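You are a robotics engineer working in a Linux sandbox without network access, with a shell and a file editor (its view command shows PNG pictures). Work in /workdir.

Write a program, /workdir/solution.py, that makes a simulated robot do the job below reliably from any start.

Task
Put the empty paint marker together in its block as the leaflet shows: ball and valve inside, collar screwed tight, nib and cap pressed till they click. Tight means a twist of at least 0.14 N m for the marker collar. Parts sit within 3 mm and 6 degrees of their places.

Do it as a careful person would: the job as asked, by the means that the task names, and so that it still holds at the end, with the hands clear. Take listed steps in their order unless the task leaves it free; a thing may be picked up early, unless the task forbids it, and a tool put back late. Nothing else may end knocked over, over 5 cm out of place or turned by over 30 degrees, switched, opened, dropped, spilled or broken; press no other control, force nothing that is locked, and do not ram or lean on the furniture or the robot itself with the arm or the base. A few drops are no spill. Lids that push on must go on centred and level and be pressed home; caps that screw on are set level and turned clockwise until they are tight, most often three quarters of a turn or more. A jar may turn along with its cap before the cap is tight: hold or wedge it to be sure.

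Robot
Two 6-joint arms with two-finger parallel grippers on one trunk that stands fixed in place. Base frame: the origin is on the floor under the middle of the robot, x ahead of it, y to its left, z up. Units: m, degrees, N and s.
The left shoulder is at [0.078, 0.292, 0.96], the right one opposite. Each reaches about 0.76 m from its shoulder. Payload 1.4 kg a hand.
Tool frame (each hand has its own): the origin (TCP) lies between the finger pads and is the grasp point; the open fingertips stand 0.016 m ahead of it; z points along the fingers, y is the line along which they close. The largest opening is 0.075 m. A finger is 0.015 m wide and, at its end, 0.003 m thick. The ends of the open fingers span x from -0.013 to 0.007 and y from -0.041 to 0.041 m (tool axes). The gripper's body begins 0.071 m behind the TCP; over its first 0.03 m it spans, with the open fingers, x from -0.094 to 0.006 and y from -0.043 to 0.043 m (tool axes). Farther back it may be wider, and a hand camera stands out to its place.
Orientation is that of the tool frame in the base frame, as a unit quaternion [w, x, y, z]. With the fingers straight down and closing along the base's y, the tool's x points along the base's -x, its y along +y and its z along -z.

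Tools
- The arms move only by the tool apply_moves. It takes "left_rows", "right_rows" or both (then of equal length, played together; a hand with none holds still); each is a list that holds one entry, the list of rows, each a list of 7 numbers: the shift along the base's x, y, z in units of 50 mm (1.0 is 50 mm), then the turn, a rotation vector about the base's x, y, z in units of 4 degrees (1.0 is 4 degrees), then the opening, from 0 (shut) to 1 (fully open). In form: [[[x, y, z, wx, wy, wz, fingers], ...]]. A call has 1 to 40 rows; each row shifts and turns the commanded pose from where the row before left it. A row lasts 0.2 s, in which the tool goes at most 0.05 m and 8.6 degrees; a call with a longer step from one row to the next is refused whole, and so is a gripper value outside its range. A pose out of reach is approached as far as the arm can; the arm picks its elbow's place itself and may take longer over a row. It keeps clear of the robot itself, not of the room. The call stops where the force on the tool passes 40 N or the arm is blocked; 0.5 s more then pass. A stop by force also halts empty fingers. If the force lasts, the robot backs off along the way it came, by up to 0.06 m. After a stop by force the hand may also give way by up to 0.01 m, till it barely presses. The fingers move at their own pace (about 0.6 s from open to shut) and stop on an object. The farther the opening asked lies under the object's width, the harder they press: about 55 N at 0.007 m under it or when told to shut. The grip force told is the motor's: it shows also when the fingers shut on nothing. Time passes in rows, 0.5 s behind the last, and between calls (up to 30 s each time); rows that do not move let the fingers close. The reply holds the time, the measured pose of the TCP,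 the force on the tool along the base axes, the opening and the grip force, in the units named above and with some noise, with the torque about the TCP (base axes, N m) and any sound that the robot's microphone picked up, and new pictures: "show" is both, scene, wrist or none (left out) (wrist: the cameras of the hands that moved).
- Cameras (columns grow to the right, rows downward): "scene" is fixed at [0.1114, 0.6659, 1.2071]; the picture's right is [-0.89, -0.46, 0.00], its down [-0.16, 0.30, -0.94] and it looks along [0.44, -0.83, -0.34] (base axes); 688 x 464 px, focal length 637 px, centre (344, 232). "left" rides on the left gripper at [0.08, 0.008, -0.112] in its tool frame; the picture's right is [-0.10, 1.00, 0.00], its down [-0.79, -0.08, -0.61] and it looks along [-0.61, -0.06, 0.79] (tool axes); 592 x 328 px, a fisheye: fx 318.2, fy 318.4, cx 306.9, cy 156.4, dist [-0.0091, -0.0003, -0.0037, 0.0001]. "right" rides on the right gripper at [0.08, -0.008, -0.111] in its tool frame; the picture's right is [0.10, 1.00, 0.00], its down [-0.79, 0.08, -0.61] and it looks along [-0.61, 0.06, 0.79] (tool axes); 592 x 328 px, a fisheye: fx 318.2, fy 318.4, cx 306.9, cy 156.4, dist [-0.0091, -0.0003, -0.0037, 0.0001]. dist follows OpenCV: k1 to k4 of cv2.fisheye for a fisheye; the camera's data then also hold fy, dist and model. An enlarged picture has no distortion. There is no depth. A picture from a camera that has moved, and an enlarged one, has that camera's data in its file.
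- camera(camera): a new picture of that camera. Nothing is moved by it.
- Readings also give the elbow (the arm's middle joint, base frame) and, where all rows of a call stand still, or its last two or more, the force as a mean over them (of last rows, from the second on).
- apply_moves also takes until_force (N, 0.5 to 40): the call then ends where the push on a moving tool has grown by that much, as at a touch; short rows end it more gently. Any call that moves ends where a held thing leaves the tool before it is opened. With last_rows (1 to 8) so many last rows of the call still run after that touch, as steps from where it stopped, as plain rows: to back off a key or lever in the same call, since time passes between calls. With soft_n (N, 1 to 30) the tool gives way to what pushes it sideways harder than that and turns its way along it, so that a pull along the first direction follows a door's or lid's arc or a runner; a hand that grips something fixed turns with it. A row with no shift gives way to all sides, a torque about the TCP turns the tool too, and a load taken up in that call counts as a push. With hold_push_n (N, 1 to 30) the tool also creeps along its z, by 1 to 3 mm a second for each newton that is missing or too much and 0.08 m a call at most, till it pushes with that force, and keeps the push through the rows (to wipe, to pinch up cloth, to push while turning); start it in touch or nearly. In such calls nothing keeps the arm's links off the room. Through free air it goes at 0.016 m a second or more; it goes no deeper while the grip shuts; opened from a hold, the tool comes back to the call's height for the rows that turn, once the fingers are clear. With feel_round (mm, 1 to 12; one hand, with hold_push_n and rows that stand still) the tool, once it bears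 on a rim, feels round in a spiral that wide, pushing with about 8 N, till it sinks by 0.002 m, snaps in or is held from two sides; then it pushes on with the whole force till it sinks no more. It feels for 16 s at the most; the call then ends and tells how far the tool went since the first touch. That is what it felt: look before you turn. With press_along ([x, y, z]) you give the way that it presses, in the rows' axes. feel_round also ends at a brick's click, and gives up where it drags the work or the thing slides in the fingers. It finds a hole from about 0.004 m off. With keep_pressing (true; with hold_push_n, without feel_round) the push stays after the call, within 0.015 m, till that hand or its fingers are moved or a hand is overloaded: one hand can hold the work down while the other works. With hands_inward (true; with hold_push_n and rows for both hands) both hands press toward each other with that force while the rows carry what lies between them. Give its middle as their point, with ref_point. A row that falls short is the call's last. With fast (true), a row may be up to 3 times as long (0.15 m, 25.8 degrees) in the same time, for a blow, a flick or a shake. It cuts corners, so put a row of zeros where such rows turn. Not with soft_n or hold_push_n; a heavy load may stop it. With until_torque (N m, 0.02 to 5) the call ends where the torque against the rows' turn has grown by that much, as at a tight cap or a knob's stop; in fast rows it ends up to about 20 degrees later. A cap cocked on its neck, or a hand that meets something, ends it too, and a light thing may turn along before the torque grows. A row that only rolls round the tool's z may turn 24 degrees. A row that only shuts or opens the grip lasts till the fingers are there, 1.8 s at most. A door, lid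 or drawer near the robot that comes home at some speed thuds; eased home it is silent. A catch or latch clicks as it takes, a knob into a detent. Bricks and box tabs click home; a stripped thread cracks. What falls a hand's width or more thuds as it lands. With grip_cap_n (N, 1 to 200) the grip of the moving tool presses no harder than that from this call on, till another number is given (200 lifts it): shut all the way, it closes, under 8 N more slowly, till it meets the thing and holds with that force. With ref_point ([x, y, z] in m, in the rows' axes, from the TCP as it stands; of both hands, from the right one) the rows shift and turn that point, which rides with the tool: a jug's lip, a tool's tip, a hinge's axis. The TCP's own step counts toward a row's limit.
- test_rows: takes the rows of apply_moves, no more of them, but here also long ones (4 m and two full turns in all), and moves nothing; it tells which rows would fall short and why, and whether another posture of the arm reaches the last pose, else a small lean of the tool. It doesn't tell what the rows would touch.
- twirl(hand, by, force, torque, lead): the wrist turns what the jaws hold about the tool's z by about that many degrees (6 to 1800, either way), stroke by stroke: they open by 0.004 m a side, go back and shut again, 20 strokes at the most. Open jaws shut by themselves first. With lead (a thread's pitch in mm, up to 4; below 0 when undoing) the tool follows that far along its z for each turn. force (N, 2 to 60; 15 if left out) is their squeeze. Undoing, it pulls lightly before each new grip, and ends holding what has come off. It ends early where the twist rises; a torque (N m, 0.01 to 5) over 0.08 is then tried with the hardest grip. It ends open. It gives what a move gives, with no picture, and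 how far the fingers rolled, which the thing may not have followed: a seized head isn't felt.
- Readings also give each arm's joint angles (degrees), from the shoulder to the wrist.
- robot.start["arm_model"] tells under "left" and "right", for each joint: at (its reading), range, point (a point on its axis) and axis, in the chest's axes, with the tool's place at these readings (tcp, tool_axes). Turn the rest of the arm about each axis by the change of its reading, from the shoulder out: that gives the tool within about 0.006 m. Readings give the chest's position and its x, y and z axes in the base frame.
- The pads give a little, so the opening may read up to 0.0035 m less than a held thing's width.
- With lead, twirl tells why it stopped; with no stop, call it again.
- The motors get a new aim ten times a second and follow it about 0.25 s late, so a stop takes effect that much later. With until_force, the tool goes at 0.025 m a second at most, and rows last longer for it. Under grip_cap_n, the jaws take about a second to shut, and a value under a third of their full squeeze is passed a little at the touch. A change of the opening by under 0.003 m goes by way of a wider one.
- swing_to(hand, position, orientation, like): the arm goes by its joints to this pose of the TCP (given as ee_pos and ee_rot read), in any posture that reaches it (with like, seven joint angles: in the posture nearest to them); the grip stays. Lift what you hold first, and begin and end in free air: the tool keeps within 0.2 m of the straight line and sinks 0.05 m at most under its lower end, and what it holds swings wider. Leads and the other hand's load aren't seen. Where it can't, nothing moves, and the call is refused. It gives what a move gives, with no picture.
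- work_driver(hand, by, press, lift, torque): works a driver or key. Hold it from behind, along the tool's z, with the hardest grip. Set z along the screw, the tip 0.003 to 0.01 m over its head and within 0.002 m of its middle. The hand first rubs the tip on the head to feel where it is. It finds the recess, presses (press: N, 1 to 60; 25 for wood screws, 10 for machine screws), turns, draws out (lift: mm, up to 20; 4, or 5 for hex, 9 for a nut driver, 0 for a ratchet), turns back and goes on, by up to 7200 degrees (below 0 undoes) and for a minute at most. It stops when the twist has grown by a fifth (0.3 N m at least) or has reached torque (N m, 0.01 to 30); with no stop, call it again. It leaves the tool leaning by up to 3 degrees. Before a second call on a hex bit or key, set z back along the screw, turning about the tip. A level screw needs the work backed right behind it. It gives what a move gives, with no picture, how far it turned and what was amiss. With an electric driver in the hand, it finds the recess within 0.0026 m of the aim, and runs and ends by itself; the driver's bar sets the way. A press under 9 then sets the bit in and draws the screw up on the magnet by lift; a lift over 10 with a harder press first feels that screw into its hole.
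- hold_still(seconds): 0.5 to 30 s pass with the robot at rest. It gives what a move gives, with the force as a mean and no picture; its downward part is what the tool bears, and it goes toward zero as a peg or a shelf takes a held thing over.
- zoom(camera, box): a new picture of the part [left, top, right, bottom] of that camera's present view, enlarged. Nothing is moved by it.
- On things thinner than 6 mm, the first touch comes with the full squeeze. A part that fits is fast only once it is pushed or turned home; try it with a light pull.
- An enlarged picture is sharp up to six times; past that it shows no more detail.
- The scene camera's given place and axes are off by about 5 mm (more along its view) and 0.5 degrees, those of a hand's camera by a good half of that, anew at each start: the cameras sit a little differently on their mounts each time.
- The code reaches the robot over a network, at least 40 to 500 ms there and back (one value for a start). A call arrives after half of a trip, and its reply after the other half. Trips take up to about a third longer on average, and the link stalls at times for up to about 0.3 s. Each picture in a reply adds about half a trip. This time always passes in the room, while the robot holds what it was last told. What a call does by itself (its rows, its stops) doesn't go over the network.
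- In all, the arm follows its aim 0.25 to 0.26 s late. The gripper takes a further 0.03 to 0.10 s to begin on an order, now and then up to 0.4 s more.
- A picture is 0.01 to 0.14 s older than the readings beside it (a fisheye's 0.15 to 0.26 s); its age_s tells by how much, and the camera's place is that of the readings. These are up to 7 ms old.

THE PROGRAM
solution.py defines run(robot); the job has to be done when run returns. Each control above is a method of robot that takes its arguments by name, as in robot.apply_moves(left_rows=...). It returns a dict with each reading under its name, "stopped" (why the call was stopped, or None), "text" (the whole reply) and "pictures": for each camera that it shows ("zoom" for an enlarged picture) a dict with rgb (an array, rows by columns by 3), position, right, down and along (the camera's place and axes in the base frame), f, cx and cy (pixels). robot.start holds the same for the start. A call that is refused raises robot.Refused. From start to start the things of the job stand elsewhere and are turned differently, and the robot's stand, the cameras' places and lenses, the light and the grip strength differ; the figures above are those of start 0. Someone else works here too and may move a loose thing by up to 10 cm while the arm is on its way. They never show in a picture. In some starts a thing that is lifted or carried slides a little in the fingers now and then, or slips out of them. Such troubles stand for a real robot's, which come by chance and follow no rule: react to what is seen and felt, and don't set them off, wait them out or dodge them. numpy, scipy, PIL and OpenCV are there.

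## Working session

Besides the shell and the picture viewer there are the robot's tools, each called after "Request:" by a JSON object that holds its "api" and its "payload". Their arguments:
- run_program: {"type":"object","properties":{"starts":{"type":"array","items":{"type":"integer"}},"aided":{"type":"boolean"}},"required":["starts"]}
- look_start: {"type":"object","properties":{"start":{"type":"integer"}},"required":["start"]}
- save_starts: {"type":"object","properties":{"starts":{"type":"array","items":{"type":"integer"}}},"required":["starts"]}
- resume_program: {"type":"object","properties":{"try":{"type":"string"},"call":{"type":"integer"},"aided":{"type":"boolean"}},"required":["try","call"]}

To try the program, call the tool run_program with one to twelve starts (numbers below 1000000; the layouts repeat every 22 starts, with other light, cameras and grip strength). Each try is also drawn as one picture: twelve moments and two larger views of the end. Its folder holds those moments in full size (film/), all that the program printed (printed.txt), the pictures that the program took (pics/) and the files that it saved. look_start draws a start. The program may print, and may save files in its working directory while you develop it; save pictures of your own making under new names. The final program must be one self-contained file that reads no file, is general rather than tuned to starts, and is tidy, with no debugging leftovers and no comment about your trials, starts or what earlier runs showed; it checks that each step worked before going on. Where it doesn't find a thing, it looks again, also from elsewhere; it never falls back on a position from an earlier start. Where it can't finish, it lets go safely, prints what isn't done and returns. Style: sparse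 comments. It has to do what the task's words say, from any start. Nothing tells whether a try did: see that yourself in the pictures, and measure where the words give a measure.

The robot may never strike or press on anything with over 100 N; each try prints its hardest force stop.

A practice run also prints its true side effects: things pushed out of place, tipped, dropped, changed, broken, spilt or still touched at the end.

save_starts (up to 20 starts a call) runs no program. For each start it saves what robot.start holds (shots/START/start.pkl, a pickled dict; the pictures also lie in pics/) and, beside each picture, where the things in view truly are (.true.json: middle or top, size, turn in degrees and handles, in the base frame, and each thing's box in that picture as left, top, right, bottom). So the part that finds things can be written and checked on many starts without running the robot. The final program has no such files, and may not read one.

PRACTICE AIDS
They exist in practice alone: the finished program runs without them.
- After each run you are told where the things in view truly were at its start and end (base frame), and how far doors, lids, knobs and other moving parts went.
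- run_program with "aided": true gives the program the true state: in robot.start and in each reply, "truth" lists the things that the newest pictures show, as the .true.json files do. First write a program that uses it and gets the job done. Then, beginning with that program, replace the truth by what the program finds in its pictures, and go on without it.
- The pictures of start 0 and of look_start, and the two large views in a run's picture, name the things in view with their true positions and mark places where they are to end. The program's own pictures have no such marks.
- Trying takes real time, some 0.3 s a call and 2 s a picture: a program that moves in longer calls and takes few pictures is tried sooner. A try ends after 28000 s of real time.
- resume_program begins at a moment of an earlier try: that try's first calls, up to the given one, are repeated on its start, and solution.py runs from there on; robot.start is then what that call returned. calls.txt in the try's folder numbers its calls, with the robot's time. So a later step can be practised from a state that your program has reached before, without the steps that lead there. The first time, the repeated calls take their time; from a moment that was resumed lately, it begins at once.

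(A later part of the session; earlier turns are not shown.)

```bash
cd /workdir && wc -l dev/{kin,vis,shapes,find,parts,arm,bench,survey,plan,job,main}.py && cat dev/parts.py
```

```text
   157 dev/kin.py
   223 dev/vis.py
    94 dev/shapes.py
    92 dev/find.py
   206 dev/parts.py
   268 dev/arm.py
   295 dev/bench.py
   185 dev/survey.py
   236 dev/plan.py
   533 dev/job.py
    10 dev/main.py
  2299 total


# ---------------------------------------------------------------- finding the loose parts

Sighting = collections.namedtuple('Sighting', 'score support part pose')
PALE, DARK, ORANGE, KNOWN = range(4)
TINT = {BALL: PALE, VALVE: PALE, COLLAR: DARK, NIB: PALE, CAP: ORANGE}
RAYS = circle(1.0, 0.0, 24)[:, :2]


def ramp(x, low, high):
    return np.clip((x - low) / (high - low), 0, 1)


def tints(view, board, others):
    """Per pixel: whether something pale, dark or orange is before the wood or table, and whether that is known."""
    log = np.log(view.soft + 12)
    tone = np.dstack([log[..., 0] - log[..., 1], log[..., 1] - log[..., 2], log.mean(-1)])
    covered = view.mask([(s, view.pose @ T) for s, T, _ in view.screens] + others + [(RING, board)])
    outline = cv2.blur(view.mask([(BOARD, board)]), (5, 5))
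    known = (cv2.dilate(covered, np.ones((9, 9))) == 0) & (np.abs(outline - 0.5) > 0.49)
    known[[0, -1]] = known[:, [0, -1]] = False
    wood = known & (outline > 0.5)
    table = known & ~wood & (view.mask([(AROUND, board)]) > 0)
    usual = np.float32([0.18, 0.29, 0.27])
    if table.sum() > 8000:
        tone -= np.median(tone[table][::7], 0)
    elif wood.sum() > 8000:
        tone -= np.median(tone[wood][::7], 0) - usual
    else:
        return np.zeros(known.shape + (4,), np.float32)
    red, yellow, light = cv2.split(tone)
    grain = np.median((red + yellow)[wood][::7]) if wood.sum() > 8000 else usual[:2].sum()
    plain = np.float32(table & (np.abs(red) + np.abs(yellow) < 0.05) & (np.abs(light) < 0.3))
    lighter = light - cv2.blur(light * plain, (71, 71)) / (cv2.blur(plain, (71, 71)) + 0.02)
    odd = np.where(wood, ramp(grain - red - yellow, 0.06, 0.15),
                   np.maximum(ramp(red + yellow, 0.07, 0.14) * ramp(lighter, -0.45, -0.2), ramp(lighter, 0.06, 0.16)))
    orange = ramp(red, 0.4, 0.6)
    sunk = cv2.morphologyEx(light, cv2.MORPH_BLACKHAT, np.ones((int(0.06 * view.scale(board[:3, 3])) | 1,) * 2))
    dark = ramp(np.minimum(sunk, -lighter), 0.2, 0.65) * ramp(red + yellow, 0.3, 0.2)
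    dark = np.maximum(dark, ramp(-light, 0.6, 0.9)) * (1 - orange)
    large = cv2.morphologyEx(orange, cv2.MORPH_OPEN, np.ones((int(0.009 * view.scale(board[:3, 3])) + 1,) * 2))
    pale = np.maximum(odd, orange) * (1 - large) * (1 - dark)
    return np.float32(np.dstack([pale, dark, orange, known]) * known[..., None])


def remoteness(points):
    return np.maximum(np.abs(points[..., :2]) - [0.26, 0.14], 0).max(-1)


def floor_at(points):
    """The height of the board or table under points given in the board's frame."""
    return np.where((np.abs(points[..., :2]) < [0.2005, 0.0655]).all(-1), 0.0, -0.018)


@functools.lru_cache(maxsize=None)
def stances(part):
    """The ways in which a part can rest, its middle over the origin: (how unlikely, its poses for each yaw)."""
    if part is BALL:
        return [(0.0, np.eye(4)[None])]
    lying = rot([0, part.lean, 0])
    ways = [(0.0, np.eye(3), 180 if part is NIB else 1), (0.0, lying, 360)]
    ways += [(0.02, lying @ rot(math.pi / 2 * UP), 360)] * (part is NIB)
    ways += [(0.1, rot([0, math.pi, 0]), 1)] * (part in (COLLAR, CAP))
    out = []
    for odds, R, span in ways:
        T = frame(R, np.r_[-R[:2] @ part.middle, -(part.shape.points @ R[2]).min()])
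        out.append((odds, np.array([level(0, 0, 0, yaw * DEG) @ T for yaw in range(0, span, 10)])))
    return out


def contrast(views, part, poses, shifts):
    """For each pose and shift: the part's tint inside its outline, less that just outside."""
    total = 0
    for view in views:
        middle = poses[:, :3, :3] @ part.middle + poses[:, :3, 3]
        centre = view.project(middle)[:, None]
        uv = view.project(part.shape.points @ poses[:, :3, :3].transpose(0, 2, 1) + poses[:, None, :3, 3]) - centre
        rim = ((uv @ RAYS.T).max(1)[:, None] / np.maximum(RAYS @ RAYS.T, 1e-6)).min(-1)
        radii = np.stack([0.3 * rim, 0.7 * rim, rim + 0.002 * view.scale(middle[0]) + 1], 1)
        probes = (centre[:, None] + radii[..., None] * RAYS).reshape(-1, 2)
        moves = view.project(middle[0] + shifts) - centre[0]
        seen = view.sample(view.tints, probes + moves[:, None])[..., [TINT[part], KNOWN]]
        total += seen.reshape(len(shifts), len(poses), 3, len(RAYS), 2).mean(3)
    share = total[..., 0] / (total[..., 1] + 0.1)
    return (share @ [0.4, 0.6, -1]).T


def likeness(views, part, poses, shifts):
    """For each pose and shift: the share of the part's edges that have an edge of the picture near them."""
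    total, middle = 0, apply(poses[0], part.middle)
    for view in views:
        k = 1.5 / MM / view.scale(middle)
        corner = view.project(middle) * k - 90
        patch = cv2.warpAffine(view.soft, np.c_[np.eye(2) * k, -corner], (180, 180), borderMode=cv2.BORDER_REPLICATE)
        gy, gx = np.gradient(np.log(cv2.GaussianBlur(patch, (0, 0), 0.6) + 45), axis=(0, 1))
        power = [((gx * x + gy * y) ** 2).mean(-1) for x, y in RAYS[:12]]
        edges = [(p / (power[0] + power[6] + 0.025 ** 2)) ** 6 for p in power]
        edges = np.array([cv2.GaussianBlur(cv2.dilate(edge, np.ones((5, 5))), (0, 0), 0.8) for edge in edges])
        moves = view.project(middle + shifts) - view.project(middle)
        rows = []
        for T in poses:
            _, uv, normals, _ = view.outline(part.shape, T, (), 3.5 / k)
            j, i = np.clip(np.rint((uv + moves[:, None]) * k - corner), 0, 179).astype(int).transpose(2, 0, 1)
            rows.append(edges[np.abs(normals @ RAYS[:12].T).argmax(1), i, j].sum(1) / (len(uv) + 3))
        total += np.array(rows)
    return total / len(views)


def blobs(views, board, tint, count):
    """The spots on the bench at which most views show something small with that tint."""
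    grid = lattice(0.45, 0.003).reshape(301, 301, 3)
    grid[..., 2] = floor_at(grid) + 0.007
    total = np.zeros((301, 301, 2), np.float32)
    for view in views:
        uv = view.project(apply(board, grid))
        total += view.sample(view.tints, uv)[..., [tint, KNOWN]] * view.inside(uv)[..., None]
    plan = cv2.GaussianBlur(total[..., 0] / (total[..., 1] + 0.15 * total[..., 1].max() + 1e-6), (0, 0), 1.2)
    plan = cv2.morphologyEx(plan, cv2.MORPH_TOPHAT, np.ones((25, 25)))
    plan = cv2.GaussianBlur(plan, (0, 0), 0.5 if tint == PALE else 2.5)
    plan /= np.float32(1 + 6 * remoteness(grid))
    peaks = np.argwhere((plan >= cv2.dilate(plan, np.ones((11, 11)))) & (plan > 0.2))
    return [grid[i, j] * [1, 1, 0] for i, j in sorted(peaks, key=lambda p: -plan[tuple(p)])[:count]]


def best_views(views, point, bodies, count):
    spots = point + BEADS * 0.008
    shares = [view.sees(spots, bodies).mean() for view in views]
    ranked = sorted(zip(shares, views), key=lambda pair: -pair[0] ** 2 * pair[1].scale(point))
    return [view for share, view in ranked if share > 0.4][:count]


def agreement(views, shape, T, bodies, remote=0.0):
    """How well a body's edges lie on the pictures. Each may be a little off, the more the farther from the board."""
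    doubt = 0.0003 + 0.015 * min(remote, 0.07)
    fits = [refine([view], shape, T, [doubt] * 3 + [10 * doubt] * 3, (4 * doubt,), bodies, 5.0)[1] for view in views]
    return float(sum(fit.support @ fit.counts for fit in fits) / (sum(fit.counts[0] for fit in fits) + 3))


def rest_fit(views, part, T, bodies, reaches=(0.004, 0.0012), remote=0.0):
    """Slides and turns a resting part till its edges lie on the pictures."""
    for reach in reaches:
        pivot = frame(None, part.middle)

        def place(x, middle=T @ pivot):
            return nudge(middle, x) @ inv(pivot)
        turns = [0.03, 0.03, 0.15] if abs(T[2, 2]) < 0.9 else [0.003, 0.003, 0.15 if part is NIB else 1e-4]
        terms = [(view, part.shape, place) for view in views]
        fit = fit_edges(terms, [0.003, 0.003, 0.0001] + turns, reach, bodies, step=5.0)
        T = place(fit.x)
    return T, agreement(views, part.shape, T, bodies, remote)


def sightings(views, board, bodies, part, spot):
    """What speaks for each way in which the part could rest near a spot of the board's frame, the best first."""
    spots = spot + lattice(0.006 if part is BALL else 0.015, 0.0015 if part is BALL else 0.0025)
    spots[:, 2] = floor_at(spots)
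    spots = apply(board, spots)
    middle = spots[len(spots) // 2]
    views = best_views(views, middle + 0.012 * UP, bodies, 7)
    guesses, found = [], []
    for odds, poses in stances(part) if views else ():
        scores = contrast(views, part, shifted(poses, middle), spots - middle)
        if scores.max() > 0.15:
            scores += 1.5 * likeness(views[:3], part, shifted(poses, middle), spots - middle)
            first = scores.max(1).argmax()
            for k in {first, (first + 18) % len(poses)}:
                guesses.append((scores[k].max(), odds, shifted(poses[k], spots[scores[k].argmax()])))
    for score, odds, T in guesses:
        if score > 0.75 * max(g[0] for g in guesses):
            T, support = rest_fit(views[:5], part, T, bodies, remote=remoteness(spot))
            score = contrast(views, part, T[None], np.zeros((1, 3)))[0, 0] + support
            if part is CAP:
                # The edge of its mouth is faint, which would count against a mouth that faces the cameras.
                score += 0.1 * np.mean([unit(middle - view.pose[:3, 3])[:2] @ T[:2, 2] for view in views])
            found.append(Sighting(score - odds, support, part, T))
    return sorted(found, key=lambda s: -s.score)


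def intrudes(a, b):
    """Tells whether the core of one sighted part would lie in or against another."""
    core = apply(inv(b.pose) @ a.pose, np.linspace(BALL.middle, a.part.length * UP - BALL.middle, 4))
    return any((core @ planes[:, :3].T + planes[:, 3]).max(1).min() < 0.003 for planes in b.part.shape.planes)


def detect(views, board, bodies, parts, misses=()):
    """The likeliest pose of each part, no two in one place. Misses: (part, point) where a close look found none."""
    def middle(s):
        return apply(s.pose, s.part.middle)

    def worth(s):
        missed = sum(part is s.part and math.dist(point, middle(s)) < 0.015 for part, point in misses)
        return s.score - 2 * remoteness(apply(inv(board), middle(s))) - 0.25 * missed

    for view in views:
        view.tints = tints(view, board, [b for b in bodies if b[0] is not BOARD])
    spots = {tint: blobs(views, board, tint, 3 if tint == ORANGE else 8) for tint in {TINT[part] for part in parts}}
    seen = [s for part in parts for spot in spots[TINT[part]] for s in sightings(views, board, bodies, part, spot)]
    trace('sightings', seen)
    chosen = {}
    for s in sorted(seen, key=worth, reverse=True):
        apart = not any(intrudes(s, other) or intrudes(other, s) for other in chosen.values())
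        if s.part not in chosen and worth(s) > 0.6 and apart:
            chosen[s.part] = s
    trace('note', 'detected', [(p.name, round(worth(s), 2), middle(s) * 1000, round(s.pose[2, 2])) for p, s in chosen.items()])
    return {part: s.pose for part, s in chosen.items()}
```

```bash
cd /workdir && cat dev/arm.py
```

```text
# ---------------------------------------------------------------- one arm

class Trouble(Exception):
    """A step did not work out."""


def camera_pose(picture):
    u, _, vt = np.linalg.svd(np.array([picture['right'], picture['down'], picture['along']]).T)
    return frame(u @ vt, picture['position'])


@functools.lru_cache(maxsize=None)
def hand_spheres(opening, eye):
    """Spheres (x, y, z, r) that cover the hand; its opening and its camera's y are in mm."""
    z, heel, thick = np.array(FINGER, float)[::-1].T
    rows = []
    for h in (16, 12, 8, 3, -3, -9, -17, -26, -36, -44, -51, -66):
        back, t = np.interp(h, z, heel), np.interp(h, z, thick)
        for x in np.linspace(6, back, int((6 - back) / (4 if h > 0 else 9)) + 1):
            rows += [(x, side * (opening / 2 + y), h, 0) for side in (-1, 1) for y in (0, t)]
    rows += [(x, y, -78, 12) for x in (-84, -64, -44, -24, -4) for y in (-34, -12, 12, 34)]
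    rows += [(x, y, -62, 7) for x in range(-90, 1, 15) for y in (-36, 36)]
    rows += [(-44, 0, h, 33) for h in (-105, -130, -155, -180)] + [(-82, y, -100, 16) for y in (-8, 8)]
    return np.array(rows + [(x, eye * x / 80, -122, 10) for x in range(-5, 70, 14)] + [(87, eye, -122, 17)]) * MM


class Arm:
    """Moves one arm past its joints' friction and keeps a model of where its hand truly is."""

    UNITS, GRAIN = np.repeat([[50 * MM, 4 * DEG], [0.1 * MM, 0.01 * DEG]], 3, 1)
    # Per joint: the dead band either way, N m per radian, and the scatter of where it stops.
    PLAY = np.array([[0.38, 1.2, 0.8, 0.95, 0.7, 0.65], [0.38, 1.55, 1.3, 1.0, 0.7, 0.7]]) * DEG
    STIFFNESS = np.array([80.0, 80.0, 80.0, 10.0, 10.0, 10.0])
    SCATTER = np.array([0.07, 0.12, 0.14, 0.09, 0.06, 0.06]) * DEG
    # With its elbow any straighter than this, the arm wanders off its aim.
    LEAST_BEND = 14.8 * DEG
    # The spread of the unknowns: joint offsets, the tool's shift and turn, the stand's shift, sag.
    BIAS = np.r_[np.array([1.5, 1.0, 1.0, 2.5, 2.0, 2.5]) * DEG, [0.0012] * 3, [0.3 * DEG] * 3, [0.012] * 3,
                 0.02, 0.02, 0.05, 0.05]

    def __init__(self, robot, name):
        start = robot.start
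        self.robot, self.name = robot, name
        self.kin = Kinematics(start['arm_model'][name], np.round(start['chest position'], 3))
        self.eye = 8 if name == 'left' else -8
        self.heard, self.shunned, self.in_step, self.q = '', [], True, np.zeros(6)
        self.read(start)
        self.command, self.aim = self.kin.fk(self.q), self.q
        self.jaw = self.opening
        self.play, self.kick = self.PLAY.copy(), np.tile([2.4, 1.6, 1.5, 1.5, 1.6, 1.65], (2, 1))
        self.mount = inv(self.command) @ camera_pose(start['pictures'][name])
        self.bias, self.doubt = np.zeros(len(self.BIAS)), np.diag(self.BIAS ** 2)
        self.checked_at = self.q
        self.load = self.exit = self.mate = None

    def read(self, reply):
        before, self.q = self.q, read_joints(self.kin, reply, self.name)
        self.astir = np.abs(self.q - before).max() > 0.5 * DEG
        self.opening = reply[self.name + '_opening']
        self.torque = np.array(reply[self.name + '_torque'])
        self.reply = reply

    def pose(self, q=None, bias=None):
        q, b = self.q if q is None else q, self.bias if bias is None else bias
        sag = np.r_[0, b[15:], 0] * (self.kin.jacobian(q)[1][2] + [0, 0.42, 0.28, 0.06, 0, 0])
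        return frame(None, b[12:15]) @ self.kin.fk(q + b[:6] + sag) @ nudge(np.eye(4), b[6:12])

    def rough_joints(self, T):
        b = self.bias
        return self.kin.rough_ik(frame(None, -b[12:15]) @ T @ inv(nudge(np.eye(4), b[6:12]))) - b[:6]

    def reach(self, T, margin):
        """Rough joint readings for a true pose, or None if it is out of reach."""
        q = self.rough_joints(T)
        return q if self.slack(q) > margin else None

    def joints(self, T):
        goal = T
        for _ in range(4):
            goal = nudge(goal, gap(self.pose(self.rough_joints(goal)), T))
        q = self.kin.folded(self.rough_joints(goal), self.LEAST_BEND + self.PLAY[1, 2])
        return np.clip(q, self.kin.low + DEG, self.kin.high - DEG)

    def slack(self, q):
        """How far a posture is from the joints' ends, a straight elbow, a folded wrist and the robot itself."""
        kin = self.kin
        slack = min((q - kin.low).min(), (kin.high - q).min(), (q[2] + kin.bend - self.LEAST_BEND) / 2.3,
                    (math.pi / 2 - abs(q[4] - math.pi / 2)) / 3)
        return min(slack, self.body_room(q) * DEG / 0.002) if slack > 0 and q[2] > 95 * DEG else slack

    def body_room(self, q):
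        """How far the hand is from the space that the robot keeps free round its upper arm and its shelf."""
        T, _, (_, shoulder, elbow, *_) = self.kin.chain(q)
        hand, bone, shelf = hand_spheres(42, self.eye), elbow - shoulder, STAND.pieces[0]
        at = apply(T, hand[:, :3])
        nearest = shoulder + np.clip((at - shoulder) @ bone / (bone @ bone), 0, 1)[:, None] * bone
        return min(np.linalg.norm(at - nearest, axis=1).min() - 0.075,
                   (np.linalg.norm(at - np.clip(at, shelf.min(0), shelf.max(0)), axis=1) - hand[:, 3]).min() - 0.011)

    def spheres(self, q, opening, load=None, pose=None):
        T, _, p = self.kin.chain(q + self.bias[:6])
        wrist = apply(T, self.kin.wrist)
        links = np.vstack([np.linspace(p[1], p[2], 5)[1:], np.linspace(p[2], p[3], 6)[1:],
                           wrist + 0.06 * unit(p[4] - wrist)]) + self.bias[12:15]
        T = frame(None, self.bias[12:15]) @ T @ nudge(np.eye(4), self.bias[6:12]) if pose is None else pose
        hand = hand_spheres(round(opening / MM), self.eye)
        if load:
            hand = np.vstack([hand, np.pad(apply(load[1], load[0].shape.points[::2]), ((0, 0), (0, 1)))])
        return np.vstack([np.c_[links, np.full(len(links), 0.047)], np.c_[apply(T, hand[:, :3]), hand[:, 3]]])

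    def camera_model(self):
        """The camera's pose, how it depends on the biases, and its covariance."""
        C = self.pose() @ self.mount
        H = np.stack([gap(C, self.pose(None, self.bias + d) @ self.mount) / 1e-4
                      for d in np.eye(len(self.bias)) * 1e-4], 1)
        drift = min(np.linalg.norm(self.q - self.checked_at), 0.7)
        self.doubt[:6, :6] += np.eye(6) * drift * (0.06 * DEG) ** 2
        self.checked_at = self.q
        J = H[:, :6]
        return C, H, H @ self.doubt @ H.T + J @ J.T * (0.04 * DEG) ** 2 + np.diag([1e-8] * 6)

    def correct(self, H, S, shift, info):
        gain = self.doubt @ H.T @ np.linalg.inv(S)
        self.bias = self.bias + gain @ shift
        self.doubt = self.doubt - gain @ (S - np.linalg.inv(np.linalg.inv(S) + info)) @ gain.T

    def send(self, aims, **options):
        """Plays joint aims, one to a row."""
        rows = []
        for q in aims:
            q = self.kin.folded(q, self.LEAST_BEND)
            T = self.kin.fk(np.clip(q, self.kin.low + 0.3 * DEG, self.kin.high - 0.3 * DEG))
            d = gap(self.command, T)
            n = int(max(np.linalg.norm(d[:3]) / 0.045, np.linalg.norm(d[3:]) / (8 * DEG))) + 1
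            step = np.round(d / n / self.GRAIN) * self.GRAIN
            rows += [[*(step / self.UNITS).tolist(), float(np.clip(self.jaw / FULL, 0, 1))]] * n
            self.command = nudge(self.command, n * step)
        self.aim = aims[-1]
        for i in range(0, len(rows), 40):
            reply = self.robot.apply_moves(**{self.name + '_rows': [rows[i:i + 40]]}, **options)
            self.read(reply)
            self.mate.read(reply)
            self.heard += str(reply.get('heard', ''))
            trace('sent', self, reply)
            if reply['stopped'] or 'out of reach' in reply['text']:
                self.shunned.append(aims[-1])
                for arm in (self, self.mate):
                    arm.command, arm.aim, arm.in_step = arm.kin.fk(arm.q), arm.q, False
                    arm.resync()
                raise Trouble(f'the {self.name} arm fell short: {reply["stopped"] or "out of reach"}')

    def calm(self):
        """Waits till the arm stands still: stretched out, it trails its aim past the end of a call."""
        for _ in range(4):
            if self.astir:
                self.send([self.aim])

    def resync(self):
        """Rows count from the commanded pose, which a stop resets. This gives it a known value again."""
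        x, y, z, w = Rotation.from_matrix(self.command[:3, :3]).as_quat().tolist()
        with contextlib.suppress(self.robot.Refused):
            self.read(self.robot.swing_to(hand=self.name, position=self.command[:3, 3].tolist(),
                                          orientation=[w, x, y, z], like=self.reply[self.name + '_joint angles']))
            self.in_step = not self.reply['stopped']

    def lead(self, way):
        """How far each joint's aim has to run ahead of it to move it that way, or to leave it at rest."""
        ahead, behind = self.play
        return (ahead - behind + np.sign(way) * (ahead + behind)) / 2

    def follow(self, path, rest=True, free=True):
        """Runs along joint waypoints, leading each joint by its dead band, which is learnt from moves in free air."""
        start, aims, way = self.q, [], np.zeros(6)
        for before, q in zip([start] + path, path):
            way = np.where(np.abs(q - before) > 0.02 * DEG, np.sign(q - before), way)
            aims.append(q + self.lead(way))
        self.send(aims + aims[-1:] * 2 + [path[-1] + self.lead(0)] * rest)
        if not self.in_step:
            self.resync()
        elif rest and free:
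            short = np.clip((path[-1] - self.q) * way, -0.6 * DEG, 0.6 * DEG)
            for j in np.flatnonzero((path[-1] - start) * way > 0.5 * DEG):
                self.play[int(way[j] < 0), j] += 0.35 * short[j]
            self.play = np.clip(self.play, 0.4 * self.PLAY, 1.6 * self.PLAY)

    def effort(self, q, point):
        """The offsets of the joints' aims that press down on a point with one newton."""
        J = self.kin.jacobian(q + self.bias[:6])[1]
        return J.T @ np.r_[-UP, np.cross(UP, point - self.pose(q)[:3, 3])] / self.STIFFNESS

    def tap(self, dq):
        """Shifts joints by less than their dead band, with one short pulse."""
        start, rest, side = self.q, self.lead(0), (np.int8(dq < 0), np.arange(6))
        self.send([start + rest + (self.lead(dq) - rest) * self.kick[side] + 1.3 * dq, start + rest])
        share = np.clip((self.q - start) / (dq + 1e-9), 0, 2.5)
        self.kick[side] = np.clip(self.kick[side] + (dq != 0) * 0.13 * (1 - share), 0.9, 3.0)

    def glide(self, T, pace=0.008, **manner):
        """Moves straight to a true pose, at that many metres a row."""
        start = self.pose()
        d = gap(start, T)
        n = int(max(np.linalg.norm(d[:3]) / pace, np.linalg.norm(d[3:]) / (pace * 8))) + 1
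        self.sweep([nudge(start, d * t) for t in np.linspace(0, 1, n + 1)[1:]], **manner)

    def sweep(self, poses, **manner):
        self.follow([self.joints(T) for T in poses], **manner)

    def nod(self, rise, aside=0.0):
        """Raises the hand by the shoulder alone, so that it strays little, and swings it aside by the base joint."""
        J = self.kin.jacobian(self.q)[1]
        swings = np.linspace(0, aside, int(abs(aside) / 0.0015) + 2)[1:] / np.linalg.norm(J[:2, 0])
        self.follow([self.q + np.r_[swing, rise / J[2, 1], np.zeros(4)] for swing in swings], free=rise > 0)

    def settle(self, T, point, across, height, done=lambda: False):
        """Brings a point of the hand to its place, each time with as few joints as will do."""
        weight = 1 / np.array([across, across, height] + [1.5 * DEG] * 3)
        tip, lowest = frame(None, point), 0.003
        if self.reach(T, 0.0) is None:
            raise Trouble(f'the {self.name} arm cannot reach its goal')
        for attempt in range(24):
            now = self.pose()
            error = gap(now @ tip, T @ tip)
            # A hand that never gets lower rests on something.
            lowest = np.clip(-error[2], 0, lowest)
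            error[2] += lowest * (attempt > 4)
            error *= weight
            size = max(np.linalg.norm(error[:2]), abs(error[2]), np.linalg.norm(error[3:]))
            if size < max(1, attempt / 8) or done():
                trace('settled', self, attempt, error / weight)
                return
            J = self.kin.jacobian(self.q + self.bias[:6])[1]
            J[:3] += np.cross(J[3:].T, now[:3, :3] @ tip[:3, 3]).T
            J *= weight[:, None]
            options = []
            for used in itertools.product((0.0, 1.0), repeat=6):
                A = J * used
                dq = np.linalg.solve(A.T @ A + np.eye(6) / (5 * DEG) ** 2, A.T @ error)
                cost = ((A @ dq - error) ** 2).sum() + ((A * self.SCATTER) ** 2).sum() + dq @ dq / (5 * DEG) ** 2
                options.append((cost, used, dq))
            dq = min(options[1:])[2]
            if np.abs(dq).max() < 0.7 * DEG and abs(dq[0]) < 0.15 * DEG:
                self.tap(dq)
            else:
                self.follow([self.q + dq])
        trace('settled', self, attempt, error / weight)
        self.shunned.append(self.q)
        self.in_step = False
        raise Trouble(f'the {self.name} hand does not get to its place')

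    def grip(self, opening, force=None):
        self.jaw = opening
        self.send([self.aim] * 2, **({} if force is None else {'grip_cap_n': force}))

    def relax(self, opening):
        """Takes the strain out of the joints, then opens the fingers."""
        self.send([self.q + self.lead(0)])
        self.grip(opening, 200)

    def withdraw(self):
        """Lets go and leaves a tight spot by the way that was noted on going in."""
        self.load = None
        if self.exit:
            opening, shift = self.exit
            self.relax(opening)
            self.glide(shifted(self.pose(), shift), 0.006)
            self.exit = None
```

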